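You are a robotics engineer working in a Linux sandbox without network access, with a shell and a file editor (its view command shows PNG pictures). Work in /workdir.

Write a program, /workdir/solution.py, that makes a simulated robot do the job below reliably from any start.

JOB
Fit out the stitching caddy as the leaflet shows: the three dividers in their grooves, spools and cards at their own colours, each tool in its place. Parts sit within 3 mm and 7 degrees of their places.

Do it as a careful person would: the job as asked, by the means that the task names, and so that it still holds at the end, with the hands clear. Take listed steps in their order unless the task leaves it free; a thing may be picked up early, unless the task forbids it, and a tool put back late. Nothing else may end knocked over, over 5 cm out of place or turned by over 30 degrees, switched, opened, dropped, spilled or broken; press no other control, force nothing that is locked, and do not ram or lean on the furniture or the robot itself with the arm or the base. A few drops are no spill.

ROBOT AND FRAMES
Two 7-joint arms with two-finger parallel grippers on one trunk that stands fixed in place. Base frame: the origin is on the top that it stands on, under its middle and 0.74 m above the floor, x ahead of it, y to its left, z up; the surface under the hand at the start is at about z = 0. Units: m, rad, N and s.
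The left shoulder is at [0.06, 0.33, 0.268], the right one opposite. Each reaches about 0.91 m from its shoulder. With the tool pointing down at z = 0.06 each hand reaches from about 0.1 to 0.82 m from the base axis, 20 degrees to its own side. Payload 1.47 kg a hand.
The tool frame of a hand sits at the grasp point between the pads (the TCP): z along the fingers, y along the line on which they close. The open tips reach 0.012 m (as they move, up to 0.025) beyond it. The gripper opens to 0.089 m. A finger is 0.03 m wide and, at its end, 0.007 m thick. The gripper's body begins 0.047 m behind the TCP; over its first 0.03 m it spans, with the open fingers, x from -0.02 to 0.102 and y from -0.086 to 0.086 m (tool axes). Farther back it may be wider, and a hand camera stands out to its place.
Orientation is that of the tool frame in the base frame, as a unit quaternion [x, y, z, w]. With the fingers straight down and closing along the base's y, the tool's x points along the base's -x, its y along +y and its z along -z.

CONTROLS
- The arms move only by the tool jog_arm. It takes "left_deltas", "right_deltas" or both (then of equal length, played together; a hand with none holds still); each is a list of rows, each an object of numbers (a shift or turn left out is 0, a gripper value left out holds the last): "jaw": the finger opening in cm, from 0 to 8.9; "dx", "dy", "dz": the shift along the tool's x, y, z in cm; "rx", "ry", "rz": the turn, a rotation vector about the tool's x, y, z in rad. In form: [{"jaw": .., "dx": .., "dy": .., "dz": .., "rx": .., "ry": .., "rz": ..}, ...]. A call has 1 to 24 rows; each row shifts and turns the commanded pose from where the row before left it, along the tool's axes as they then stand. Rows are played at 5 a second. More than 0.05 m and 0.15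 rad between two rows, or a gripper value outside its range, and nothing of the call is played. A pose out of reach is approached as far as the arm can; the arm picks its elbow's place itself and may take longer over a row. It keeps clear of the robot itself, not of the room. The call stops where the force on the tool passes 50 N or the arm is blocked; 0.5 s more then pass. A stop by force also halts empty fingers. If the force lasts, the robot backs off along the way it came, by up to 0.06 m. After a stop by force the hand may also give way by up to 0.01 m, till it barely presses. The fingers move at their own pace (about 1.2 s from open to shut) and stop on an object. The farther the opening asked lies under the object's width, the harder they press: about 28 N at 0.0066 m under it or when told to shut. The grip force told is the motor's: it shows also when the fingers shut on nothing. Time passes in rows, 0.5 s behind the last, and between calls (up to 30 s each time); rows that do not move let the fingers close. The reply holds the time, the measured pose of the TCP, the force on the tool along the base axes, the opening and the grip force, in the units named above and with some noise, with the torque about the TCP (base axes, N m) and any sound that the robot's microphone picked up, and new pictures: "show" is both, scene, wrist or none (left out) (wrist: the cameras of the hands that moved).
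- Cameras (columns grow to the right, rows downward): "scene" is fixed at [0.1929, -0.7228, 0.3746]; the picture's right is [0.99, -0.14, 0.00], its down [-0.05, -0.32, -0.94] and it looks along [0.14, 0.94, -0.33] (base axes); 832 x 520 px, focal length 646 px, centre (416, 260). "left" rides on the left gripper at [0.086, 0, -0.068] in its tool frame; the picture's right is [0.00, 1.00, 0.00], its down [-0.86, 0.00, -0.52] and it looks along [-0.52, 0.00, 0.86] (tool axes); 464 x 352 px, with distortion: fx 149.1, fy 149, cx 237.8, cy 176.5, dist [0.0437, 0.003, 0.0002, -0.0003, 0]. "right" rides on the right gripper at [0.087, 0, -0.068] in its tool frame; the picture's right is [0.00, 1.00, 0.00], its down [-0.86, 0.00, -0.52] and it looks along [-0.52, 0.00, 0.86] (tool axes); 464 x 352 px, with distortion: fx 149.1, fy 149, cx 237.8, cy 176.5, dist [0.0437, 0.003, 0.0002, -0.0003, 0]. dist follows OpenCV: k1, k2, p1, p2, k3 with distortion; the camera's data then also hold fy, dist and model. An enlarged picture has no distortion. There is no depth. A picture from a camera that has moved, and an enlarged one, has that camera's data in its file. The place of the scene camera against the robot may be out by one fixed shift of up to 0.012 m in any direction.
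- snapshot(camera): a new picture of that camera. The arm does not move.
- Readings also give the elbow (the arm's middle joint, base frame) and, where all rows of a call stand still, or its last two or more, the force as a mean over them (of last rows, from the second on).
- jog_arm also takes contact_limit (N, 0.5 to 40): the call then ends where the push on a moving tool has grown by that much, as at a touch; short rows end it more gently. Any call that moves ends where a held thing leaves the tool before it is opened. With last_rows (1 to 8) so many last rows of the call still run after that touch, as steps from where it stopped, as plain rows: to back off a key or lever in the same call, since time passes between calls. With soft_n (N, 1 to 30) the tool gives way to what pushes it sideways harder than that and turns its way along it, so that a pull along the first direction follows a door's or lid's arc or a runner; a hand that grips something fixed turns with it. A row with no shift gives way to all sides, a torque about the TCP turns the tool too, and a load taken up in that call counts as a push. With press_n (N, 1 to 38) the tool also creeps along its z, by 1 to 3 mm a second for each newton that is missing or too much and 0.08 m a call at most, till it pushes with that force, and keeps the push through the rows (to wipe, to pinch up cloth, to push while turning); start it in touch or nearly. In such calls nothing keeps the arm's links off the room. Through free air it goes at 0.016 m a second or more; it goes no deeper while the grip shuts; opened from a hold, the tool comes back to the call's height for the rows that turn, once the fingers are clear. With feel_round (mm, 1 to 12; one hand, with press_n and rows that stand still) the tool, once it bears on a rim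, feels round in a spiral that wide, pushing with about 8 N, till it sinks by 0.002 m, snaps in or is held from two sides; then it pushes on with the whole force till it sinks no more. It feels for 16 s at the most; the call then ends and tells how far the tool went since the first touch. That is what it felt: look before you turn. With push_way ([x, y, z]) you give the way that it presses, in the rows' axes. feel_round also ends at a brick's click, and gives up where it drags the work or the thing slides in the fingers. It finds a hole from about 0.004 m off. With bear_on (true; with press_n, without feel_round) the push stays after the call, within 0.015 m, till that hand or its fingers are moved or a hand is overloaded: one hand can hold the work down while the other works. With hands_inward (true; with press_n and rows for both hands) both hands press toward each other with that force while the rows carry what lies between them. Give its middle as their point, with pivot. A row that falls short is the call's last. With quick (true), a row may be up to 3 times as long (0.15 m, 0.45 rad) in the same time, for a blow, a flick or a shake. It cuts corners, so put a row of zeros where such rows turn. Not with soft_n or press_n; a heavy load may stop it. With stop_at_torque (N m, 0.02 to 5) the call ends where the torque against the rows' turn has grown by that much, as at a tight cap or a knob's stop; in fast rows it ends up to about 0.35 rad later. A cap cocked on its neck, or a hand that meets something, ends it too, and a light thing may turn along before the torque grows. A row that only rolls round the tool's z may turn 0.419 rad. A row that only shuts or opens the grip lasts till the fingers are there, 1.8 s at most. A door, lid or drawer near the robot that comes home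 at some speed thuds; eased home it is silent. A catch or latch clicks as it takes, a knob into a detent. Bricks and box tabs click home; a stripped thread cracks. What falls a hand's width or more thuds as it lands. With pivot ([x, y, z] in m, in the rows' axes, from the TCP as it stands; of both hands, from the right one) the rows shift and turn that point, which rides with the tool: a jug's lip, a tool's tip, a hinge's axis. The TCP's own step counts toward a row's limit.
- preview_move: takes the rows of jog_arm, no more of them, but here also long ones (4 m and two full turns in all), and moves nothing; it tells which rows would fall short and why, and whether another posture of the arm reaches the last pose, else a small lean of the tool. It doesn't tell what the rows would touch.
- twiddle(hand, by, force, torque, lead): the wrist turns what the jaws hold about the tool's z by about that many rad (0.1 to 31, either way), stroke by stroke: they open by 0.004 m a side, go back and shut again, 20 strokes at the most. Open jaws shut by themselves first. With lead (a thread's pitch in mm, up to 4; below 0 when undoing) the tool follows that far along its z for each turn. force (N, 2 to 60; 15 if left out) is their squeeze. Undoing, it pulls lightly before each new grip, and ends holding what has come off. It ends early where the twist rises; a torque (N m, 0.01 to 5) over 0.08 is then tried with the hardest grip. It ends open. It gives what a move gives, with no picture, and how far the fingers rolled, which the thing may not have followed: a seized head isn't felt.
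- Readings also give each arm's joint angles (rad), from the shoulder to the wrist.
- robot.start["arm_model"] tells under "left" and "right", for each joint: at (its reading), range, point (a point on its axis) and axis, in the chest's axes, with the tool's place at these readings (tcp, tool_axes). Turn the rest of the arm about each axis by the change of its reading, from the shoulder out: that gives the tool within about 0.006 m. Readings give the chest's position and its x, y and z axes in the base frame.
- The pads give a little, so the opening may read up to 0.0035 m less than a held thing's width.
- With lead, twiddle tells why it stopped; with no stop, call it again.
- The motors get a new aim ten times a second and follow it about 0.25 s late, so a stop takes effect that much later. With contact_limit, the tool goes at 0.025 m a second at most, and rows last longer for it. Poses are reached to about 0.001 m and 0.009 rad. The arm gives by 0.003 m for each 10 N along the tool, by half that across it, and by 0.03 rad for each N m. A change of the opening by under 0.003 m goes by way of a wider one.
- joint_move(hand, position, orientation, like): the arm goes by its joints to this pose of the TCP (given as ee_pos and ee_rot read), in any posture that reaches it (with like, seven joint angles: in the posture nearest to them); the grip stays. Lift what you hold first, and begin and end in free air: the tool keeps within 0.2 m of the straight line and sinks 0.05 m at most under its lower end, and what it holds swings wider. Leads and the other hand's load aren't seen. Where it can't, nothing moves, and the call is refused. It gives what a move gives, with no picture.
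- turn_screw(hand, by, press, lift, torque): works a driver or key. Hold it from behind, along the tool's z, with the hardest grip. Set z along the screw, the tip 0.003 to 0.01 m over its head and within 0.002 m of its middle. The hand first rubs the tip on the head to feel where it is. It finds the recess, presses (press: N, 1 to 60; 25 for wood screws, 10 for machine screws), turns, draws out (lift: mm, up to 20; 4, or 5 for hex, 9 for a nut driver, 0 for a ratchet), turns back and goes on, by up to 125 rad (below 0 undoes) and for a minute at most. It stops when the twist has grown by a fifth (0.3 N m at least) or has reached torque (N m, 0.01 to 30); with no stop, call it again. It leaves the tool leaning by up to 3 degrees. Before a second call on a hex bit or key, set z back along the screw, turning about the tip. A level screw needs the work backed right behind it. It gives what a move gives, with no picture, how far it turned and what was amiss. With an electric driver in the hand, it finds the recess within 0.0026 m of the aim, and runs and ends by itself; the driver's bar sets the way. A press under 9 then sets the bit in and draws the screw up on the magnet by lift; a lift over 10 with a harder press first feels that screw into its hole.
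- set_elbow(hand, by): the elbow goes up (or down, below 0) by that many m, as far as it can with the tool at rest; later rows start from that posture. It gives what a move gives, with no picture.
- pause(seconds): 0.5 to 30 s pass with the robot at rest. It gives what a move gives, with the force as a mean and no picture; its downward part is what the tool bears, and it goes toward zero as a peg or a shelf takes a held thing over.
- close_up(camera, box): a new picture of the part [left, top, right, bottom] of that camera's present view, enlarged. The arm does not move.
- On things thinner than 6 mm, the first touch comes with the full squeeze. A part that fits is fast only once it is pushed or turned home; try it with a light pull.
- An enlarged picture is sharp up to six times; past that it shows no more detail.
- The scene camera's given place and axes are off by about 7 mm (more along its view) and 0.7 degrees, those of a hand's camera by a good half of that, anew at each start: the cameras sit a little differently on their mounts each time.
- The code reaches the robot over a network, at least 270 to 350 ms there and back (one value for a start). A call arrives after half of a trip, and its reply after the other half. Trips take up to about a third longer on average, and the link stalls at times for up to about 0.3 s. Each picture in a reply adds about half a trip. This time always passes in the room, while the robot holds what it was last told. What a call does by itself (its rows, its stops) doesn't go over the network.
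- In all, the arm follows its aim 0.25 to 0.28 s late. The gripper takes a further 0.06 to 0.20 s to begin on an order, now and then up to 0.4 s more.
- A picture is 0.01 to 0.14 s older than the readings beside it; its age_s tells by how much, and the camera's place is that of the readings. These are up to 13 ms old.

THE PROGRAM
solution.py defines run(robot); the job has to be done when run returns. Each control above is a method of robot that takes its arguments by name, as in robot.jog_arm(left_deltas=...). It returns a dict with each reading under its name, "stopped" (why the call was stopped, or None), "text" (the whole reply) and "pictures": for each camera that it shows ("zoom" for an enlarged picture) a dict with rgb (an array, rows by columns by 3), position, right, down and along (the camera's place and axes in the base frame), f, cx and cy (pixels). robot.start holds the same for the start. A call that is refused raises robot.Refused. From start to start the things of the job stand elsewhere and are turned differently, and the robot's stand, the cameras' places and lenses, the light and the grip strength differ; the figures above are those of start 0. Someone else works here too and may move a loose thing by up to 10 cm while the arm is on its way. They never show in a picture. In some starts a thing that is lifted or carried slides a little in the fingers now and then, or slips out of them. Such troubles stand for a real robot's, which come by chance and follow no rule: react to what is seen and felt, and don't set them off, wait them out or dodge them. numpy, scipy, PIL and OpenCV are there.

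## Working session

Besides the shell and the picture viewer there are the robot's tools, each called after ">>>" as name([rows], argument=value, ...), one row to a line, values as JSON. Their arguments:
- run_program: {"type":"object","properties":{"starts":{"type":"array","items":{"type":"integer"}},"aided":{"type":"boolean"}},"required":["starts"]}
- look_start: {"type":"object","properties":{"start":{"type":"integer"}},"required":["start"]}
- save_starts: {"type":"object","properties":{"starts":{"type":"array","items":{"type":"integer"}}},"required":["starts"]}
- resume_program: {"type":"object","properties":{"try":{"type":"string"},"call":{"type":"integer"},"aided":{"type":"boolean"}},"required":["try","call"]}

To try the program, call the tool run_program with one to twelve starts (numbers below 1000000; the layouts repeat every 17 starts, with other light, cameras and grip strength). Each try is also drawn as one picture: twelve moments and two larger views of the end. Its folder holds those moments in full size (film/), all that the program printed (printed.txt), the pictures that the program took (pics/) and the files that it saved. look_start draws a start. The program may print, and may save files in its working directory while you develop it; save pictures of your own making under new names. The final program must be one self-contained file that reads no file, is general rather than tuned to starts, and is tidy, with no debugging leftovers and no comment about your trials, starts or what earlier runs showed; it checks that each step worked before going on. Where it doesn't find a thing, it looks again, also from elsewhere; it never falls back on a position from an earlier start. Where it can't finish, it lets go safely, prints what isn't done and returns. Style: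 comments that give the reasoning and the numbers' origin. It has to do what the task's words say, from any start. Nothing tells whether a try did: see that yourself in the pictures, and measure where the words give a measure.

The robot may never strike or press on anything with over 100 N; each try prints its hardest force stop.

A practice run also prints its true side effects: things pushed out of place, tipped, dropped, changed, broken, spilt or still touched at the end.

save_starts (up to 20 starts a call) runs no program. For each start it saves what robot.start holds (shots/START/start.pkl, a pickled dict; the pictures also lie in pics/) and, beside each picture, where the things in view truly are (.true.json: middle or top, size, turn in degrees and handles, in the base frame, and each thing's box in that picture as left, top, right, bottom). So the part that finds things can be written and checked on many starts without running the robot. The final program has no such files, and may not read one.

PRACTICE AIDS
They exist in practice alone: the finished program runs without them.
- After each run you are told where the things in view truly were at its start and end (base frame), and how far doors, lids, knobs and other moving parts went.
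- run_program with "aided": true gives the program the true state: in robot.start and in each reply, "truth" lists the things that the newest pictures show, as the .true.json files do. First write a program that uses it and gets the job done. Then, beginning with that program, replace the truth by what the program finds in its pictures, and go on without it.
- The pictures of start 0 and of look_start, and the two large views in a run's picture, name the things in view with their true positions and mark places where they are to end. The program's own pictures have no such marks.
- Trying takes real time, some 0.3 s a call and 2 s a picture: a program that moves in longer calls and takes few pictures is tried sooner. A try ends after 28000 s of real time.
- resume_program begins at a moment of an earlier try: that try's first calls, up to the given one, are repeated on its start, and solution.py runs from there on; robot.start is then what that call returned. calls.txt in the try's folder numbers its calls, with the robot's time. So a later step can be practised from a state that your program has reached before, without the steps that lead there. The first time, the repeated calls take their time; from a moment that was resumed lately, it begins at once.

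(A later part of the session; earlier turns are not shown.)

```bash
cd /workdir; wc -l src/*.py; cat src/10_geometry.py src/60_hand.py
```

```text
   78 src/10_geometry.py
  227 src/20_shape.py
  172 src/30_things.py
   33 src/35_gripper.py
  217 src/40_views.py
  206 src/50_search.py
  240 src/60_hand.py
  313 src/70_scene.py
   52 src/75_grips.py
  410 src/80_job.py
 1948 total
import collections
import functools
import itertools
import math
import operator

import cv2
import numpy as np
from scipy.ndimage import maximum_filter, minimum_filter
from scipy.optimize import least_squares
from scipy.spatial import ConvexHull, cKDTree
from scipy.spatial.transform import Rotation

MM = 1e-3
UP = np.array([0.0, 0.0, 1.0])


# ---------------------------------------------------------------------------
# Poses are 4 x 4 matrices, in metres.
# ---------------------------------------------------------------------------

def pose(position=(0, 0, 0), axes=None):
    matrix = np.eye(4)
    matrix[:3, 3] = position
    if axes is not None:
        matrix[:3, :3] = axes
    return matrix


def turn(vector):
    return Rotation.from_rotvec(vector).as_matrix()


def upright(x, y, yaw=0.0, z=0.0):
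    return pose((x, y, z), turn(UP * yaw))


def nudge(six):
    """The pose of a shift (first three numbers) and a rotation vector."""
    return pose(six[:3], turn(six[3:]))


def shifted(where, shift):
    return pose(shift) @ where


def tilt_of(matrix):
    """How far a pose's z is from straight up."""
    return math.acos(np.clip(matrix[2, 2], -1, 1))


def inverse(matrix):
    return pose(-matrix[:3, :3].T @ matrix[:3, 3], matrix[:3, :3].T)


def carry(matrix, points):
    return np.asarray(points) @ matrix[:3, :3].T + matrix[:3, 3]


def rotation_of(matrix):
    return Rotation.from_matrix(matrix[:3, :3]).as_rotvec()


def yaw_of(matrix):
    return math.atan2(matrix[1, 0], matrix[0, 0])


def unit(vector):
    vector = np.asarray(vector, float)
    return vector / (np.linalg.norm(vector, axis=-1, keepdims=True) + 1e-12)


def batches(items, size):
    return [items[k:k + size] for k in range(0, len(items), size)]


def wrap(angle):
    return (angle + math.pi) % (2 * math.pi) - math.pi


# ---------------------------------------------------------------------------
# An arm with its gripper and camera.
# ---------------------------------------------------------------------------

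class Setback(Exception):
    """A step did not come out as it should."""


class Impasse(Setback):
    """To try again at once would not help."""


DOWN = np.diag([1.0, -1.0, -1.0])


def pointing_down(position, heading, lean=0.0):
    """A tool pose. heading is the side that the camera is on; a lean above 0 raises the camera."""
    return pose(position, turn(UP * heading) @ DOWN @ turn([0, lean, 0]))


def heading_of(tool):
    _, _, z, w = Rotation.from_matrix(tool[:3, :3] @ DOWN).as_quat()
    return 2 * math.atan2(z, w)


def backed(tool, distance):
    return tool @ pose((0, 0, -distance))


def at_height(tool, height):
    return shifted(tool, UP * max(height - tool[2, 3], 0))


def between(a, b, share):
    return pose(a[:3, 3] + share * (b[:3, 3] - a[:3, 3]), a[:3, :3] @ turn(share * rotation_of(inverse(a) @ b)))


def in_steps(poses, step, turn_step):
    """The way through these poses in short steps, without the first pose."""
    steps = []
    for a, b in zip(poses, poses[1:]):
        count = math.ceil(max(*np.divide(gap(a, b), (step, turn_step)), 1e-3))
        steps += [between(a, b, (k + 1) / count) for k in range(count)]
    return steps


def gap(a, b):
    """The distance and the angle between two poses."""
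    return np.linalg.norm(a[:3, 3] - b[:3, 3]), np.linalg.norm(rotation_of(inverse(a) @ b))


class Hand:
    def __init__(self, robot, side):
        self.robot, self.side = robot, side
        self.sign = 1 if side == "left" else -1
        self.shoulder = np.array([0.06, 0.33 * self.sign])
        self.lens = robot.start["pictures"][side]
        self.camera = Body(where=np.eye(4))    # how the camera sits off its told place
        self.reading = robot.start
        self.trim = np.eye(4)                  # from the tool's reading to its pose by the camera's place
        self.aim = self.tool_reading           # the commanded pose, from which the next row counts
        self.arrived, self.parked = True, False
        self.part = self.grip = None           # what it holds, and by which grip
        self.in_hand = None                    # that part's pose in the tool frame

    # -- readings

    def read(self, name):
        return self.reading[f"{self.side}_{name}"]

    @property
    def tool_reading(self):
        return pose(self.read("ee_pos"), Rotation.from_quat(self.read("ee_rot")).as_matrix())

    @property
    def tool(self):
        return self.tool_reading @ self.trim

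    def note(self, reply, aim):
        """The arm rests within a millimetre or two of its commanded pose. After a stop, or where
        it fell short, the pose that it has reached is the commanded one."""
        self.reading, self.parked = reply, False
        self.arrived = not reply["stopped"] and np.less(gap(aim, self.tool_reading), (0.003, 0.025)).all()
        self.aim = aim if self.arrived else self.tool_reading
        if self.part:
            self.part.pose = self.tool @ self.in_hand
            if "left the tool" in (reply["stopped"] or "") or self.read("opening") < 0.4 * self.grip.width:
                self.part.lost, self.part = True, None
                raise Setback("it slipped out of the fingers")

    # -- ways

    def polar(self, tool):
        """Bearing and distance from the shoulder, and the heading against that bearing. The last
        wrist joint follows that heading and cannot pass half a turn."""
        offset = tool[:2, 3] - self.shoulder
        bearing = math.atan2(offset[1], offset[0])
        return np.array([bearing, np.linalg.norm(offset), wrap(heading_of(tool) - bearing)])

    def route(self, start, end):
        """Poses from start to end round the shoulder, so that the arm need not fold or unwind."""
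        a, b = self.polar(start), self.polar(end)
        unturned = [upright(0, 0, -heading_of(tool)) @ tool for tool in (start, end)]
        count = min(5, 1 + int(max(abs(b[0] - a[0]) / 0.35, abs(b[2] - a[2]) / 1.2)))
        poses = []
        for share in np.arange(1, count + 1) / count:
            bearing, distance, heading = a + share * (b - a)
            step = upright(0, 0, bearing + heading) @ between(*unturned, share)
            step[:2, 3] = self.shoulder + distance * np.array([math.cos(bearing), math.sin(bearing)])
            poses.append(step)
        return poses

    def strain(self, tool):
        """How awkward a tool pose is for this arm. The wrist, 0.25 m behind the TCP, can be
        from 0.2 m (the elbow fully folded) to 0.71 m from the shoulder's axis."""
        _, distance, heading = self.polar(backed(tool, 0.25))
        if not 0.205 < distance < 0.715 or abs(heading) > 2.8:
            return math.inf
        return (max(0.28 - distance, 0) / 0.08) ** 2 + (max(distance - 0.55, 0) / 0.12) ** 2 + (heading / 2.4) ** 4

    def steps(self, poses, step, turn_step):
        """The way through these tool poses in short steps, as the readings will tell them."""
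        return in_steps([self.aim] + [tool @ inverse(self.trim) for tool in poses], step, turn_step)

    def rows(self, steps, **extra):
        changes = [inverse(a) @ b for a, b in zip([self.aim] + steps, steps)]
        numbers = [map(float, [*(change[:3, 3] * 100), *rotation_of(change)]) for change in changes]
        return {f"{self.side}_deltas": [dict(zip(("dx", "dy", "dz", "rx", "ry", "rz"), row), **extra)
                                        for row in numbers]}

    def reaches(self, poses):
        try:
            reply = self.robot.preview_move(**self.rows(self.steps(poses, 2.0, 3.0)))
        except self.robot.Refused:
            return False
        return "fall short" not in reply["text"]

    # -- moves

    def jog(self, steps, **options):
        self.note(self.robot.jog_arm(**self.rows(steps), **options), steps[-1])
        return self.arrived

    def move(self, *poses, touch=None, step=0.003):
        """Go through these poses; False if the arm did not get there. With touch (N), slowly and
        by feel. Two rows at rest end each call, so that the readings are those of a settled arm."""
        if touch:
            steps, options = self.steps(poses, step, 0.03), {"contact_limit": touch}
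        else:
            steps, options = self.steps(poses, *((0.02, 0.09) if self.part else (0.04, 0.14))), {}
        return all(self.jog(call + call[-1:] * 2, **options) for call in batches(steps, 22))

    def press_through(self, poses, force):
        """Go through these poses while the tool creeps down with this force."""
        down = -self.tool[2, :3]
        self.jog([tool @ inverse(self.trim) for tool in poses], press_n=force, push_way=down.tolist())
        self.aim = self.tool_reading

    def swing(self, tool):
        """Go by the joints, high over the table, into the plain posture with the elbow up."""
        bearing, _, heading = self.polar(tool)
        target = tool @ inverse(self.trim)
        try:
            self.note(self.robot.joint_move(
                hand=self.side, position=target[:3, 3].tolist(),
                orientation=Rotation.from_matrix(target[:3, :3]).as_quat().tolist(),
                like=[float(-self.sign * bearing), -0.3, 0.0, 2.2, 0.0, 1.1, float(self.sign * heading)]), target)
        except self.robot.Refused:
            return False
        return not self.reading["stopped"]

    def rise(self, height):
        for _ in range(2):    # the first move after a slip is stopped at once
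            if self.tool[2, 3] < height - 0.004:
                self.move(at_height(self.tool, height))

    def station(self, bearing, distance, height):
        spot = self.shoulder + distance * np.array([math.cos(bearing), math.sin(bearing)])
        return pointing_down((*spot, height), bearing)

    def park(self):
        if not self.parked:
            self.rise(0.22)
            self.parked = self.swing(self.station(self.sign * 0.95, 0.33, 0.33))

    def set_jaw(self, opening):
        jaw = float(np.clip(opening, 0, WIDE_OPEN) * 100)
        self.note(self.robot.jog_arm(**self.rows([self.aim], jaw=jaw)), self.aim)

    def close_on(self, part, grip):
        """Take hold of a part that stands between the open fingers; False if it is not there."""
        self.set_jaw(grip.width - 0.012)    # so far under its width the fingers press with their full force
        if not max(0.5 * grip.width, grip.width - 0.005) < self.read("opening") < grip.width + 0.002:
            self.set_jaw(grip.width + grip.gap)
            return False
        # The pads centre and square the part; along them it stays as it stood.
        offset = inverse(self.tool) @ part.pose @ grip.tool
        self.in_hand = nudge([offset[0, 3], 0, offset[2, 3], 0, rotation_of(offset)[1], 0]) @ inverse(grip.tool)
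        self.part, self.grip = part, grip
        return True

    def release(self, gap):
        self.part = None
        self.set_jaw(self.grip.width + gap)

    # -- pictures

    def zoom(self, box):
        picture = self.robot.close_up(camera=self.side, box=[int(round(b)) for b in box])["pictures"]["zoom"]
        view = View(picture, self.camera)
        tool = view.told @ inverse(CAMERA_SEAT)
        view.fingers = Body(gripper_shape(round(self.read("opening") / MM), False), tool)
        self.trim = inverse(self.tool_reading) @ tool
        if self.part:
            self.part.pose = tool @ self.in_hand
        return view

    def look(self, points):
        """An enlarged picture that takes in these points, as far as the camera sees them."""
        lens = self.lens
        size = np.array(lens["rgb"].shape[1::-1])
        local = carry(inverse(self.tool @ CAMERA_SEAT @ self.camera.pose), points)
        flat = local[:, :2] / np.maximum(local[:, 2:], 0.02)
        square = (flat ** 2).sum(1, keepdims=True)
        pixels = flat * (1 + lens["dist"][0] * square + lens["dist"][1] * square ** 2) * lens["f"]
        pixels = np.clip(pixels + (lens["cx"], lens["cy"]), 0, size)
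        # Past six times an enlargement shows no more.
        half = size / 2 * np.clip((np.ptp(pixels, axis=0) / size).max(), 1 / 6, 0.8)
        middle = np.clip((pixels.min(0) + pixels.max(0)) / 2, half, size - half)
        return self.zoom([*(middle - half), *(middle + half)])

    def look_all_round(self):
        """Four pictures that cover the view down to the palm."""
        return [self.zoom([x, y, x + 200, y + 152]) for x in (38, 238) for y in (0, 140)]


def box_round(centre, half):
    return centre + np.array(list(itertools.product(SIDES, repeat=3))) * half
```

```bash
cd /workdir; sed -n 1,420p src/80_job.py
```

```text
# ---------------------------------------------------------------------------
# The job: part by part, take it, carry it over, set it in, and check it.
# ---------------------------------------------------------------------------

TRAVEL = 0.135        # with the TCP this high the fingertips pass 25 mm over the fitted caddy
CLEARANCE = 0.014     # a carried part passes this high over other things
HOVER = 0.003         # a part is lined up with its foot this far over its holder
STEEPEST = 1.1        # the farthest that the tool may lean from straight down (rad)

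# The part stands at start, which is its pose or one that looks alike; place is a tool pose.
Plan = collections.namedtuple("Plan", "cost hand grip start place")


class Job:
    def __init__(self, robot):
        self.scene = Scene(robot)
        self.chance = np.random.default_rng(0)
        self.unrest = 0       # after setbacks, chance has this much say in the choice of hand and grip

    # -- planning

    def ends(self, part, grip, wheres, gap):
        """For each hand: the poses of a part among these at which it can have that grip, as
        (cost, pose), the easiest first."""
        hands = self.scene.hands.values()
        wheres = [where for where in wheres if (where @ grip.tool)[2, 2] < -math.cos(STEEPEST)]
        tools = [where @ grip.tool for where in wheres]
        costs = self.scene.crowding(tools, grip.width + gap, part) if tools else []
        result = {hand: [] for hand in hands}
        for hand, (where, tool, cost) in itertools.product(hands, zip(wheres, tools, costs)):
            if cost < math.inf and hand.strain(tool) < math.inf:
                result[hand].append((cost + hand.strain(tool) + 2 * (math.pi - tilt_of(tool)), where))
        return {hand: sorted(ends, key=lambda end: end[0]) for hand, ends in result.items()}

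    def plans(self, part, grips, targets, hands=None):
        """The ways to take a part with one of these grips and bring it into one of these poses."""
        starts, result = [part.pose @ turned for turned in part.alike], []
        for grip in sorted(grips, key=lambda grip: grip.cost):
            if grip.cost > min((plan.cost for plan in result), default=math.inf) + 1:
                break
            picks = self.ends(part, grip, starts, grip.gap)
            places = self.ends(part, grip, targets, JAW_TO_LEAVE) if any(picks.values()) else picks
            for hand in hands or picks:
                whim = self.chance.uniform(0, self.unrest)
                for (pick_cost, start), (place_cost, end) in itertools.product(picks[hand][:6], places[hand][:4]):
                    turning = abs(hand.polar(start @ grip.tool)[2] - hand.polar(end @ grip.tool)[2])
                    cost = grip.cost + pick_cost + place_cost + 0.1 * turning + whim
                    result.append(Plan(cost, hand, grip, start, end @ grip.tool))
        return result

    def first_in_reach(self, part, plans):
        """The easiest plan whose way the arm can really go."""
        plans = sorted(plans, key=lambda plan: plan.cost)
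        for hand in dict.fromkeys(plan.hand for plan in plans):
            self.scene.get_ready(hand, part.pose)
            refused = []
            for plan in plans:
                pick = plan.start @ plan.grip.tool
                if plan.hand is not hand or len(refused) > 15 or any(
                        np.less(gap(tool, bad), (0.01, 0.2)).all() for tool in (pick, plan.place) for bad in refused):
                    continue
                over_pick, over_place = at_height(pick, TRAVEL + 0.02), at_height(plan.place, TRAVEL + 0.02)
                way = hand.route(hand.tool, over_pick) + [pick]
                if not hand.reaches(way):
                    refused.append(pick)
                elif not hand.reaches(way + [over_pick] + hand.route(over_pick, over_place) + [plan.place]):
                    refused.append(plan.place)
                else:
                    return plan
        return None

    def seats(self, part):
        return [self.scene.seat(part) @ turned for turned in part.alike]

    def meeting(self, part, giver):
        """The poses in which a flat part is handed over: in the air between the arms, its top
        leaning by 45 degrees to the hand that takes it."""
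        where = pose((0.33, 0, 0.18), turn([giver.sign * math.pi / 4, 0, 0]))
        return [where @ upright(0, 0, yaw) for yaw in (0, math.pi)]

    def handy_places(self, part, tilt, grips, hands):
        """Free places for a part that is tipped by this angle, where one of these hands can take
        it again with one of these grips."""
        places = self.scene.free_places(part, [tilt])
        ends = [end for grip in grips for hand, ends in self.ends(part, grip, places, grip.gap).items()
                if hand in hands for end in ends]
        easy = {id(where): where for cost, where in ends if cost < min(end[0] for end in ends) + 1.5}
        return [where @ upright(0, 0, yaw) for where in easy.values() for yaw in (0, math.pi)]

    def options(self, part):
        """Plans, and what to do at their end, from the shortest way to the longest: straight to the
        part's place; from hand to hand; upright on to the table, to be taken anew; or at least out
        into the open, lying as one of those ways needs it."""
        scene, tops, seats = self.scene, top_grips(part), self.seats(part)
        yield self.plans(part, tops, seats), self.set_in
        setters = [hand for hand, ends in self.ends(part, tops[0], seats, JAW_TO_LEAVE).items() if ends]
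        if part.period:
            grips, givers = edge_grips(part), [scene.other(hand) for hand in setters]
            yield [plan for giver in givers
                   for plan in self.plans(part, grips, self.meeting(part, giver), [giver])], self.hand_over
            lying = -math.pi / 2, [grip for grip in grips if grip.cost < 1], givers
        else:
            grips = side_grips(part)
            lying = math.pi / 2, side_grips(part, [math.pi / 3])[::2], scene.hands.values()
        for rest in ((0, tops[:1], setters), lying):
            yield self.plans(part, tops + grips, self.handy_places(part, *rest)), self.set_down

    def choose(self, part):
        for plans, finish in self.options(part):
            if plan := self.first_in_reach(part, plans):
                return plan, finish
        raise Impasse("no hand can take it where it is")

    def place_for(self, hand, targets):
        """The easiest tool pose in reach that brings the held part into one of these poses."""
        for _, where in self.ends(hand.part, hand.grip, targets, JAW_TO_LEAVE)[hand][:12]:
            place = where @ hand.grip.tool
            if hand.reaches(hand.route(hand.tool, at_height(place, TRAVEL + 0.02)) + [place]):
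                return place
        raise Setback("the hand cannot bring it there")

    # -- taking

    def pick(self, part, plan):
        hand, grip, scene = plan.hand, plan.grip, self.scene
        part.pose = plan.start
        hand.set_jaw(grip.width + grip.gap)
        # A hand's camera lies in the plane of a flat part that it takes, so it looks from aside first.
        asides = [at_height(part.pose @ grip.tool @ pose((0, s * 0.05, -0.08)), TRAVEL) for s in SIDES]
        costs = scene.crowding(asides, grip.width + grip.gap, part) + [hand.strain(tool) for tool in asides]
        hand.move(*hand.route(hand.tool, asides[costs.argmin()]))
        views = [hand.look(box_round(part.middle, np.ptp(part.cloud, axis=0) / 2 + 0.015))]
        self.confirm(part, views)
        near = backed(part.pose @ grip.tool, self.depth_in(part, grip) + 0.012)
        self.carefully(hand, at_height(near, hand.tool[2, 3]))
        self.carefully(hand, near, touch=8)
        views.append(hand.look(box_round(part.middle, np.ptp(part.cloud, axis=0) / 2 + 0.01)))
        self.confirm(part, views)
        self.grasp(hand, part, grip)

    @staticmethod
    def depth_in(part, grip):
        """How far the fingers have to go back along the tool to be clear of the part."""
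        points = carry(inverse(grip.tool), part.shape.cloud)
        return tip_depth(grip.width) - points[np.abs(points[:, 0]) < 0.02, 2].min()

    def confirm(self, part, views):
        """Fit a part to all these pictures. The last one tells whether it is still there."""
        others = self.scene.known(part)
        lock_on(views, part, doubts_of(part, part.pose, 0.003), others)
        if edges_met(views[-1:], part, others) < 0.5:
            part.lost = True
            raise Setback("it is not where it was")

    def grasp(self, hand, part, grip):
        target, start = part.pose @ grip.tool, hand.tool
        hand.move(backed(target, -carry(inverse(target), start[:3, 3])[2]), target, touch=3)
        # A touch just before the end is the table, under a part that lies flat.
        if carry(inverse(target), hand.tool[:3, 3])[2] < -0.0025 or not hand.close_on(part, grip):
            hand.move(start)
            part.lost = True
            raise Setback("the fingers did not get hold of it")

    # -- carrying

    def carefully(self, hand, *poses, touch=None):
        if not hand.move(*poses, touch=touch):
            raise Setback("the hand did not get through")

    def carry_over(self, hand, place):
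        """Lift the part and bring it over a place, just clear of all on the way: should it slip,
        it does not fall far. Where the table was not seen, something 5 cm high may stand."""
        part, scene = hand.part, self.scene
        tools = np.array([hand.tool] + in_steps([hand.tool] + hand.route(hand.tool, place), 0.019, 0.085))
        load = np.vstack([carry(hand.in_hand, part.shape.cloud[::5]), gripper_shape(round(hand.grip.width / MM)).corners])
        swept = np.array([carry(tool, load) for tool in tools])
        relief = Relief(scene.known(part, scene.post), margin=0.016)
        ground = np.maximum(relief.at(relief.index(swept)), 0.05 * scene.unseen(swept * (1, 1, 0)))
        needed = maximum_filter(tools[:, 2, 3] + (ground - swept[..., 2]).max(1) + CLEARANCE, 3)
        # Once up and once down: it does not dip between two high things.
        heights = np.minimum(np.maximum.accumulate(needed), np.maximum.accumulate(needed[::-1])[::-1])
        # By feel till it is out of its slot, or off whatever it lay against.
        self.carefully(hand, shifted(hand.tool, UP * CLEARANCE), touch=12)
        self.carefully(hand, *map(at_height, tools, heights))

    def see_in_hand(self, hand, views):
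        """Fit the held part to these pictures. It may have slid along the pads or swung between them."""
        part, others = hand.part, self.scene.known(hand.part)
        axes = np.abs(hand.in_hand[:3, :3])
        firm, loose = (np.concatenate([np.multiply(shifts, MM) @ axes, turns @ axes * (1, 1, part.period > 0)])
                       for shifts, turns in (((0.7, 0.5, 0.7), (0.01, 0.012, 0.01)), ((5, 0.5, 5), (0.015, 0.12, 0.015))))
        trial = Body(part.shape, part.pose)
        share = lock_on(views, part, firm, others, tries=2)
        if share < GOOD_FIT and (better := lock_on(views, trial, loose, others, tries=30)) > share + 0.05:
            share, part.pose = better, trial.pose
        hand.in_hand = inverse(hand.tool) @ part.pose
        if share < 0.5:
            raise Setback("it is not in the fingers as it was")

    def hand_over(self, giver, place):
        """Pass a flat part that is held by its edges to the other hand, which takes it by its top."""
        part, taker = giver.part, self.scene.other(giver)
        grip = top_grips(part)[0]
        self.carry_over(giver, place)
        self.see_in_hand(giver, [giver.look(box_round(part.middle, np.ptp(part.cloud, axis=0) / 2 + 0.01))])
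        where = min((part.pose @ upright(0, 0, yaw) for yaw in (0, math.pi)), key=lambda w: taker.strain(w @ grip.tool))
        taker.set_jaw(grip.width + 2 * grip.gap)
        taker.swing(taker.station(0, 0.3, 0.3))
        self.carefully(taker, *taker.route(taker.tool, backed(where @ grip.tool, 0.1)), backed(where @ grip.tool, 0.03))
        part.pose = where
        self.grasp(taker, part, grip)
        giver.release(JAW_TO_TAKE)
        giver.move(backed(giver.tool, 0.1))
        giver.park()
        self.set_in(taker, self.place_for(taker, self.seats(part)))

    def set_down(self, hand, place):
        """Put the held part on the table and leave it to settle."""
        part = hand.part
        self.carry_over(hand, place)
        hand.move(shifted(place, -UP * 0.015), touch=3)
        self.let_go(hand, JAW_TO_TAKE)
        part.lost = True

    def let_go(self, hand, gap):
        depth = self.depth_in(hand.part, hand.grip)
        hand.release(gap)
        hand.move(backed(hand.tool, depth + 0.01), touch=4)
        hand.rise(TRAVEL)

    # -- setting in

    def sight(self, hand, doubt):
        """See the held part and the caddy in the same pictures, so that the camera's errors cancel.
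        False if the caddy is not there."""
        part, caddy = hand.part, self.scene.caddy
        seat = self.scene.seat(part)
        views = [hand.look(np.vstack([part.cloud, carry(seat, part.shape.cloud), box_round(seat[:3, 3], (0.04, 0.04, 0))]))]
        if part.shape.size > 0.1:
            views += [hand.look(box_round(carry(part.pose, [s * part.shape.size / 2, 0, 0.008]), 0.02)) for s in SIDES]
        if not self.scene.see_caddy(views, doubt):
            return False
        self.see_in_hand(hand, views)
        return True

    def goal(self, hand, lift, lean=(0, 0)):
        """The tool pose that puts the held part this far over its seat, with the least turn."""
        part = hand.part
        seat = self.scene.seat(part)
        spin = yaw_of(inverse(seat) @ part.pose)
        if part.period:
            spin = round(spin / part.period) * part.period
        return seat @ upright(0, 0, spin, lift) @ nudge([0, 0, 0, *lean, 0]) @ inverse(hand.in_hand)

    def miss(self, hand):
        """How far the held part's foot is off its seat: along, across, and up."""
        return (inverse(self.scene.seat(hand.part)) @ hand.part.pose)[:3, 3]

    def line_up(self, hand):
        """The arm comes to rest up to half a millimetre off its aim, which is all the play that
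        there is. Each slight lean about the part's foot brings it to rest anew."""
        part = hand.part
        for k in range(6):
            if np.linalg.norm(self.miss(hand)[:2] / part.play) < 0.6 + 0.08 * k:
                break
            lean = self.chance.uniform(-0.012, 0.012, 2) * (not part.period or (1, 0.3)) * (k > 0)
            hand.move(self.goal(hand, part.entry + HOVER, lean), touch=4)
        hand.aim = hand.tool_reading

    def wiggle(self, hand, reach):
        """Shift the part to and fro under a light push, till it drops over the rim that it stands
        on. The three beats differ, so that both ends of a divider pass over their grooves."""
        part, beat = hand.part, np.arange(1, 25) * math.pi / 12
        swing = reach / (part.shape.size / 2) if part.shape.size > 0.1 else 0
        hand.press_through([part.pose @ upright(reach * math.sin(4 * t), reach * math.sin(3 * t), swing * math.sin(2 * t))
                            @ inverse(hand.in_hand) for t in beat], 3)

    def push_home(self, hand):
        """Lower the part by feel. True once it stands on the floor of its place."""
        for reach in (0.0013, 0.0013, 0.0022, None):
            above_rim = self.miss(hand)[2] - hand.part.entry + 0.003
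            if above_rim < 0 or hand.move(shifted(hand.tool, -UP * above_rim), touch=3, step=0.001):
                hand.move(shifted(hand.tool, -UP * (self.miss(hand)[2] + 0.003)), touch=4, step=0.002)
            if self.miss(hand)[2] < 0.3 * hand.part.entry:
                return True
            if reach:
                self.wiggle(hand, reach)
        # The part may sit deeper in the fingers than it seemed: the picture decides.
        part, scene = hand.part, self.scene
        views = [hand.look(box_round(part.middle, part.shape.size / 2 + 0.02))]
        seated = Body(part.shape, self.goal(hand, 0) @ hand.in_hand)
        return scene.see_caddy(views, 0.002) and lock_on(
            views, seated, doubts_of(part, np.eye(4), MM), scene.known(part), tries=2) > GOOD_FIT

    def set_in(self, hand, place):
        part, scene = hand.part, self.scene
        self.carry_over(hand, place)
        for _ in range(4):
            if self.sight(hand, 0.003):
                hover = self.goal(hand, part.entry + HOVER)
                hand.move(at_height(hover, hand.tool[2, 3]), hover, touch=4)
            if scene.caddy.lost or not self.sight(hand, 0.001):
                scene.find_caddy()
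                self.carry_over(hand, self.place_for(hand, self.seats(part)))
                continue
            self.line_up(hand)
            if self.push_home(hand):
                self.let_go(hand, JAW_TO_LEAVE)
                return self.check(hand, part)
            hand.move(shifted(hand.tool, UP * (part.entry + 0.012 - self.miss(hand)[2])), touch=12)
        raise Setback("it does not go in")

    # -- checking

    def check(self, hand, part):
        """Look at the part just set in, from a little aside, so that a flat one shows its face."""
        scene = self.scene
        hand.move(min((hand.tool @ pose((0, s * 0.04, 0)) for s in SIDES), key=hand.strain))
        part.pose = scene.seat(part)
        views = [hand.look(np.vstack([part.cloud, box_round(part.pose[:3, 3], (0.04, 0.04, 0))]))]
        if not (scene.see_caddy(views, 0.002) and scene.sits(part, views)):
            part.lost = True
            raise Setback("it is not seen to sit in its place")

    def inspect(self):
        """Look the whole caddy over: a part may have been knocked or moved since it was set in."""
        scene = self.scene
        if not scene.see_caddy(views := scene.views_of_caddy(), 0.003):
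            scene.find_caddy()
            views = scene.views_of_caddy()
        for part in scene.parts:
            if part.seated:
                scene.sits(part, views)

    # -- the whole

    def advance(self, part):
        """Bring a part into its place, or at least to where that is easier."""
        scene = self.scene
        if scene.caddy.lost:
            scene.find_caddy()
        if part.lost:
            scene.find_again(part)
        part.seated = scene.in_place(part)
        if not part.seated:
            plan, finish = self.choose(part)
            self.pick(part, plan)
            finish(plan.hand, plan.place)

    def regroup(self):
        """After a setback: both hands empty and clear of the table."""
        for hand in self.scene.hands.values():
            try:
                if hand.part:
                    self.scene.other(hand).park()
                    places = self.scene.free_places(hand.part, (0, -math.pi / 2, math.pi / 2))
                    self.set_down(hand, self.place_for(hand, places))
            except Setback:
                if hand.part:
                    hand.part.lost = True
                    hand.move(shifted(hand.tool, -UP * hand.part.cloud[:, 2].min()), touch=3)
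                    self.let_go(hand, JAW_TO_TAKE)
            if hand.read("gripper_force") > 5:    # shut after a slip: a corner may still be pinched
                hand.release(JAW_TO_LEAVE)
            hand.rise(TRAVEL)

    def fit_in(self, part):
        for attempt in range(8):
            self.unrest = max(attempt - 2, 0) * 1.5
            try:
                self.advance(part)
            except Setback as setback:
                print(f"{part.name}: {setback}")
                self.regroup()
                if isinstance(setback, Impasse):
                    part.lost = True
                    return
            if part.seated:
                return

    def run(self):
        """The handle divider locks the short ones and is in the way of the hands, so it goes in
        only when all else has been seen in its place."""
        self.scene.take_stock()
        *others, handle = self.scene.parts
        for _ in range(5):
            due = [part for part in others if not part.seated] or [handle] * (not handle.seated)
            if not due:
                return
            for part in due:
                self.fit_in(part)
            self.inspect()

    def finish(self):
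        self.regroup()
        for hand in self.scene.hands.values():
            hand.park()
        left = [part.name for part in self.scene.parts if not part.seated]
        print("not done: " + ", ".join(left) if left else "all parts are in their places")


def run(robot):
    job = Job(robot)
    try:
        job.run()
    except Setback as setback:
        print(setback)
    job.finish()
```

```bash
cd /workdir; cat src/70_scene.py src/75_grips.py
```

```text
# ---------------------------------------------------------------------------
# What is where, and where there is room for a hand.
# ---------------------------------------------------------------------------

# Where the hands look down from, as (hand, x, y, heading): from the front first, and if
# something is still missing, from the other side and farther out.
SURVEYS = [
    [("right", 0.39, -0.25, 0), ("left", 0.39, 0.25, 0), ("left", 0.39, 0.5, 0), ("right", 0.39, 0.0, 0)],
    [("left", 0.3, 0.68, 2.6), ("right", 0.3, -0.1, 2.6), ("right", 0.3, -0.68, -2.6), ("left", 0.3, 0.1, -2.6)],
    [("left", 0.3, 0.62, 0.3), ("right", 0.3, 0.05, 0.6), ("right", 0.3, -0.5, -0.3), ("left", 0.3, 0.1, -0.6)],
]
SURVEY_HEIGHT = 0.31
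FARTHEST_VIEW = 0.48  # the leaflets lean back from about this far ahead


class Scene:
    def __init__(self, robot):
        self.hands = {side: Hand(robot, side) for side in ("left", "right")}
        self.caddy = Thing("caddy", caddy_shape(), "purple", 2 * math.pi)
        self.divider_rack = Thing("divider rack", rack_shape(321, 68, 8.8, "birch"), "birch", math.pi)
        self.card_rack = Thing("card rack", rack_shape(124, 72, 10, "pine"), "pine", math.pi)
        # The post between the arms: its foot and bracket, and the pole above them.
        self.post = Thing("post", Shape().box((-65, 58), (-46, 46), (0, 125), "black")
                          .box((-40, 0), (-20, 20), (125, 450), "black"), None, 0)
        self.post.pose, self.post.lost = np.eye(4), False
        self.parts = parts_in_order()
        self.free_air = np.zeros((100, 200, 30), bool)    # in cubes of 1 cm

    def known(self, *but):
        things = [self.caddy, self.divider_rack, self.card_rack, self.post, *self.parts]
        return [thing for thing in things if not thing.lost and thing not in but]

    def other(self, hand):
        return self.hands["right" if hand.side == "left" else "left"]

    def seat(self, part):
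        return self.caddy.pose @ part.seat

    def update_seated(self):
        for part in self.parts:
            if part.seated:
                part.pose = self.seat(part)

    # -- going to look

    def get_ready(self, hand, towards):
        """Bring a hand over that side of the table, with the other one out of the way."""
        self.other(hand).park()
        hand.rise(0.2)
        if not hand.part:
            hand.swing(hand.station(np.clip(hand.polar(towards)[0], -1.3, 1.3), 0.36, 0.26))

    def circle(self, hand, centre):
        """Take a hand to places round a point, from which its camera looks at it aslant."""
        self.get_ready(hand, pose(centre))
        bearing = hand.polar(pose(centre))[0]
        for side, height in ((-1.3, 0.18), (0, 0.2), (1.3, 0.18), (0.6, 0.28), (-0.6, 0.28)):
            tool = pointing_down((*centre[:2], height), bearing + side) @ pose((0.01, 0, 0))
            offset = tool[:2, 3] - hand.shoulder
            tool[:2, 3] = hand.shoulder + unit(offset) * np.clip(np.linalg.norm(offset), 0.23, 0.58)
            tool[0, 3] = min(tool[0, 3], FARTHEST_VIEW)
            way = hand.route(hand.tool, tool)
            if self.crowding(way, WIDE_OPEN, hand.part).max() < math.inf and hand.reaches(way) and hand.move(*way):
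                yield

    def views_of(self, centre, half=None):
        """Pictures of a point from three sides: of a box of that half size, or of all in view."""
        hands = sorted(self.hands.values(), key=lambda hand: hand.polar(pose(centre))[1])
        views = []
        for hand in [hand for hand in hands if hand.part] or hands:
            for _ in itertools.islice(self.circle(hand, centre), 3):
                if not hand.part and hand.read("opening") < WIDE_OPEN - 0.003:
                    hand.set_jaw(WIDE_OPEN)
                views += hand.look_all_round() if half is None else [hand.look(box_round(centre, half))]
            if len(views) > 1:
                break
        return views

    def survey(self, stations):
        views = []
        for hand in self.hands.values():
            hand.rise(0.25)
            if not hand.part:
                hand.set_jaw(WIDE_OPEN)
        for side, x, y, heading in stations:
            hand, tool = self.hands[side], pointing_down((x, y, SURVEY_HEIGHT), heading)
            if gap(self.other(hand).tool, tool)[0] < 0.3:
                self.other(hand).park()
            if hand.swing(tool):
                views += hand.look_all_round()
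        return views

    # -- the first look

    def within_reach(self, spots):
        near_caddy = self.caddy.lost or np.linalg.norm(spots - self.caddy.pose[:2, 3], axis=1) < 0.55
        return (spots[:, 0] > -0.04) & (spots[:, 0] < 0.66) & near_caddy

    def locate(self, thing, views, least):
        """Find a thing that stands on the table. With less than this merit, its pose is only a hint."""
        poses, others = standing_poses(views, thing, self.within_reach), self.known(thing, self.post)
        if found := max(likeliest(views, thing, poses, others, 4), key=merit_of, default=None):
            found = assess(views, thing, found.pose, doubts_of(thing, found.pose, 0.004), others, tries=4)
            thing.pose, thing.lost = found.pose, found.merit < least
        return not thing.lost

    def take_stock(self):
        """Find the caddy, set the cameras right on it, and find all else."""
        views = []
        for stations in SURVEYS:
            views += self.survey(stations)
            for hand in self.hands.values():
                hand.camera.table = table_tone([view for view in views if view.camera is hand.camera] or views)
            if self.locate(self.caddy, views, 0.06):
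                break
        else:
            raise Impasse("the caddy is nowhere to be seen")
        for hand in sorted(self.hands.values(), key=lambda hand: hand.polar(self.caddy.pose)[1]):
            self.calibrate(hand, views)
        self.locate(self.card_rack, views, 0.3)
        if self.locate(self.divider_rack, views, 0.3):
            self.locate_dividers(views)
        for part in self.parts:
            if part.key != "oak":
                self.locate(part, views, 0.12)
            part.home = part.pose
        self.map_free_air(views)

    def locate_dividers(self, views):
        """Oak on birch shows no colour difference to speak of, so the dividers are looked for in
        the rack's slots: two short ones along one side, the long one along the other."""
        rack = self.divider_rack
        dividers = [part for part in self.parts if part.key == "oak"]
        views = [view for view in views if view.project(rack.cloud)[1].any()]
        trials = []
        for way_round in (0, math.pi):
            for part, slot in zip(dividers, ((-0.083, -0.023), (0.083, -0.023), (0, 0.023))):
                part.pose = rack.pose @ upright(0, 0, way_round) @ upright(*slot)
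            share = fit(views, dividers, {part: doubts_of(part, part.pose, MM) for part in dividers}, (1.5, 1), [rack])
            trials.append((share, [part.pose for part in dividers]))
        for part, where in zip(dividers, max(trials, key=lambda trial: trial[0])[1]):
            part.pose, part.lost = where, False

    def calibrate(self, hand, survey):
        """Find how a camera sits on its mount: the caddy has to stand in one and the same place
        from whichever side the hand looks at it."""
        caddy = self.caddy
        views, seen = [], []
        for _ in self.circle(hand, caddy.middle):
            view = hand.look(carry(caddy.pose, caddy.shape.corners))
            trial = Body(caddy.shape, caddy.pose)
            if lock_on([view], trial, (0.007, 0.007, 0.007, 0.012, 0.012, 0.03), tries=12) > 0.72:
                views.append(view)
                seen.append(inverse(view.pose) @ trial.pose)
            if len(views) == 3:
                break

        def misfit(x):
            corners = carry(caddy.pose @ upright(*x[6:]), caddy.shape.corners[:8])
            gaps = [carry(view.told @ nudge(x[:6]) @ where, caddy.shape.corners[:8]) - corners
                    for view, where in zip(views, seen)]
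            return np.concatenate([np.ravel(gaps), 0.03 * x])

        x = least_squares(misfit, np.zeros(9)).x
        hand.camera.pose, caddy.pose = nudge(x[:6]), caddy.pose @ upright(*x[6:])
        # Views from one spot cannot tell a turn of the camera from one of the caddy; the survey's can.
        views += [view for view in survey if view.camera is hand.camera and view.project(caddy.middle)[1]]
        doubts = {caddy: doubts_of(caddy, caddy.pose, 0.003), hand.camera: [0.005] * 3 + [0.01] * 3}
        return fit(views, [caddy], doubts, (3, 2, 1.5, 1, 1, 0.7))

    # -- seeing things in their places

    def see_caddy(self, views, doubt):
        """Fit the caddy to these pictures; False if it is not there."""
        caddy, before = self.caddy, self.caddy.pose
        caddy.lost = lock_on(views, caddy, doubts_of(caddy, before, doubt), self.known(caddy)) < 0.55
        if caddy.lost:
            caddy.pose = before
        self.update_seated()
        return not caddy.lost

    def views_of_caddy(self):
        return self.views_of(self.caddy.middle, np.ptp(self.caddy.cloud, axis=0) / 2 + 0.01)

    def in_place(self, part):
        """The job allows 3 mm and 7 degrees."""
        seat = self.seat(part)
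        angle = min(gap(seat, part.pose @ spin)[1] if part.period else tilt_of(part.pose @ spin) for spin in part.alike)
        return np.linalg.norm(part.middle - carry(seat, part.shape.middle)) < 0.003 and angle < math.radians(7)

    def in_holder(self, part, views, where):
        """What these pictures make of the guess that a part stands in a slot or on a peg at this pose.
        A card leans by 4 degrees to either side of its slot."""
        leans = (0, -0.07, 0.07) if part.period and part.reversible else (0,)
        return max((assess(views, part, where @ nudge([0, 0, 0, lean, 0, 0]), part.snug, self.known(part), tries=3)
                    for lean in leans), key=lambda found: found.share)

    def sits(self, part, views):
        """Whether these pictures show a part in its place."""
        found = self.in_holder(part, views, self.seat(part))
        part.pose = found.pose
        part.seated = found.share > 0.62 and self.in_place(part)
        part.lost = not part.seated
        return part.seated

    # -- looking for what has fallen or was moved

    def find_caddy(self):
        """Look closely where the caddy stood, and then wherever a survey shows it."""
        surveys = iter(SURVEYS)
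        while not self.see_caddy(self.views_of_caddy(), 0.008):
            if not any(self.locate(self.caddy, self.survey(stations), 0.04) for stations in surveys):
                raise Impasse("the caddy is nowhere to be seen")
            self.update_seated()

    def find_again(self, part):
        """Look round where a part was last seen, then into the caddy, and then all over the table."""
        centres = [thing.middle for thing in (part, self.caddy) if thing.pose is not None]
        looks = itertools.chain(map(self.views_of, centres), map(self.survey, SURVEYS))
        if not any(self.pin_down(part, views) for views in looks):
            raise Impasse("it is nowhere to be seen")

    def findings(self, part, views, allowed):
        """Where these pictures may show a part, the likeliest first."""
        if not views:
            return []
        others = self.known(part, self.post)
        for view in views:
            view.expect(others)
        poses = np.vstack([fallen_poses(views, part, allowed, Relief(others)), standing_poses(views, part, allowed)])
        found = likeliest(views, part, poses, others, 6)
        # It may have dropped into its place, or back into the slot that it came from.
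        # Against a holder of its own colour, only its edges show.
        for where in (self.seat(part), part.home):
            if where is not None and allowed(where[None, :2, 3])[0]:
                merit, share, where = self.in_holder(part, views, where)
                found.append(Finding(max(merit, 0.35 * (share - 0.5)), share, where))
        return sorted(found, key=merit_of, reverse=True)

    def pin_down(self, part, views):
        """Go to the likeliest spots in these pictures, till a close look shows the part."""
        reach, tried = part.shape.size / 2 + 0.015, []
        for rough in self.findings(part, views, self.within_reach):
            centre = carry(rough.pose, part.shape.middle)
            if rough.merit > 0.03 and len(tried) < 3 and all(math.dist(centre, spot) > 0.03 for spot in tried):
                tried.append(centre)
                close = self.views_of(centre, (reach, reach, 0.02))
                for found in self.findings(part, close, lambda spots: np.linalg.norm(spots - centre[:2], axis=1) < reach):
                    if found.merit > 0.06 and found.share + found.merit > 0.75:
                        part.pose, part.lost = found.pose, False
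                        return True
        return False

    # -- room

    AIR_CORNER = np.array([-0.2, -1.0, 0.002])

    def map_free_air(self, views):
        """Air is free where some sight runs on through it to the bare table or to a known thing."""
        points = self.AIR_CORNER + np.moveaxis(np.indices(self.free_air.shape), 0, -1) * 0.01
        for view in views:
            mask = (view.likeness("table") > 0.35).astype(np.uint8)
            for thing in self.known(self.post):
                pixels = view.project(carry(thing.pose, thing.shape.corners))[0]
                cv2.fillConvexPoly(mask, cv2.convexHull(pixels.round().astype(np.int32)), 1)
            mask = cv2.morphologyEx(mask, cv2.MORPH_CLOSE, np.ones((7, 7), np.uint8)) * view.depth > 0
            pixels, inside = view.project(points)
            self.free_air[inside] |= mask[tuple(pixels[inside].astype(int).T[::-1])]

    def unseen(self, points):
        """Which points were not seen to be in free air: the leaflets and the things of other jobs
        may be there."""
        cubes = np.clip(np.round((points - self.AIR_CORNER) / 0.01), 0, np.subtract(self.free_air.shape, 1))
        return ~self.free_air[tuple(np.moveaxis(cubes.astype(int), -1, 0))]

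    def crowding(self, tools, opening, part):
        """For each tool pose at a part: 0 with room to spare, more where it is tight, and
        infinity where the hand would touch something else."""
        gripper = gripper_shape(round(opening / MM))
        cloud = np.vstack([thing.cloud for thing in self.known(part)])
        costs = []
        for tool in tools:
            corners = carry(tool, gripper.corners)
            low, high = corners.min(0), corners.max(0)
            near = cloud[((cloud > low - 0.008) & (cloud < high + 0.008)).all(1)]
            room = gripper.distance(carry(inverse(tool), near)).min() if len(near) else math.inf
            costs.append(4 * max(1 - room / 0.008, 0) ** 2 if room > 1.5 * MM and low[2] > MM else math.inf)
        probes = gripper.corners[gripper.corners[:, 2] > -0.12]
        return costs + 0.25 * self.unseen(np.array([carry(tool, probes) for tool in tools])).sum(1)

    def free_places(self, part, tilts):
        """Poses for a part over the bare table, at a few roomy spots within the reach of both hands.
        They lie 5 mm high: it does no harm if a leaning finger lands a little before the part."""
        rests = [part.resting(tilt, 0.005) for tilt in tilts]
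        grid = np.array([(x, self.caddy.pose[1, 3] + y, 0.002)
                         for x in np.arange(0.05, 0.6, 0.01) for y in np.arange(-0.5, 0.5, 0.01)])
        taken = cKDTree(np.vstack([grid[self.unseen(grid)]] + [thing.cloud for thing in self.known(part)])[:, :2])
        room = taken.query(grid[:, :2])[0]
        awkward = sum(np.minimum(np.abs(np.linalg.norm(grid[:, :2] - hand.shoulder, axis=1) - 0.45) / 0.25, 1) ** 2
                      for hand in self.hands.values())
        merit = np.minimum(room, 0.08) / 0.02 - awkward
        places = []
        for _ in range(5):
            spot = grid[merit.argmax()]
            merit[np.linalg.norm(grid - spot, axis=1) < 0.08] = -np.inf
            for rest, yaw in itertools.product(rests, np.arange(12) * math.pi / 6):
                centred = shifted(rest, -carry(rest, part.shape.middle) * (1, 1, 0))
                where = upright(*spot[:2], yaw) @ centred
                if taken.query(carry(where, part.shape.cloud[::8])[:, :2])[0].min() > 0.015:
                    places.append(where)
        return places


# ---------------------------------------------------------------------------
# Ways to hold a part.
# ---------------------------------------------------------------------------

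BITE = 0.008          # the pads reach this far past the point at which they hold
JAW_TO_TAKE = 0.011   # opening beyond a part's width on the way in
JAW_TO_LEAVE = 0.007  # when letting go in the caddy, and to take a part where room is short

# tool: the tool's pose in the part's frame. The pads close on width, from width + gap.
Grip = collections.namedtuple("Grip", "tool width gap cost")


def grips_at(tool, width, bites, cost):
    """The grips with the fingertips this far past a point, with the usual opening and a narrower one."""
    return [Grip(backed(tool, tip_depth(width) - bite), width, gap, cost + 200 * (BITE - bite) + narrow)
            for bite in bites for gap, narrow in ((JAW_TO_TAKE, 0), (JAW_TO_LEAVE, 1.5))]


def top_grips(part):
    """The grips with which a part can be set into the caddy: from above, leaning a little if need be."""
    grips = []
    for lean, along in itertools.product((0, -0.3, 0.3, -0.55, 0.55), (0, -0.022, 0.022)):
        if along == 0 or part.shape.size > 0.1:
            # A leaning finger's corner would reach down to a card's floss.
            hold = part.hold + (0.015 * abs(math.sin(lean)) if part.period else 0)
            grips += grips_at(pointing_down((along, 0, hold), 0, lean), part.width, [BITE], 70 * abs(along))
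    return grips


def side_grips(part, leans=np.arange(-6, 6) * math.pi / 6):
    """Grips round the waist of a turned part. A turn of the hand about the line of the pads then
    stands the part up. The shallow ones keep a finger's corner off the table."""
    return [grip for lean in leans
            for grip in grips_at(pointing_down(part.shape.middle, 0, lean), part.width, (BITE, 0.003, 0, -0.002), 0)]


def edge_grips(part):
    """Grips that come at the face of a flat part and close on two of its edges: a card's
    sides, or the top and the foot of a divider near its end."""
    half = part.shape.corners[:, 0].max()
    if part.reversible:
        width, places = 2 * half, [((0, 0, z), UP) for z in (0.023, 0.008)]
    else:
        width, places = 0.028, [((s * (half - inset), 0, 0.014), (1, 0, 0)) for s in SIDES for inset in (0.017, 0.03)]
    grips = []
    for (point, x), way, lean in itertools.product(places, SIDES, (0, -0.3, 0.3)):
        x, z = way * np.array(x), np.array([0, 1, 0])
        tool = pose(point, np.stack([x, np.cross(z, x), z], 1) @ turn([0, lean, 0]))
        grips += grips_at(tool, width, (0.004, 0.002, 0.0013, 0.0005, -0.002) if lean else (0.004, 0.002, 0.0013, 0.0005), 3 * abs(lean))
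    return grips
```

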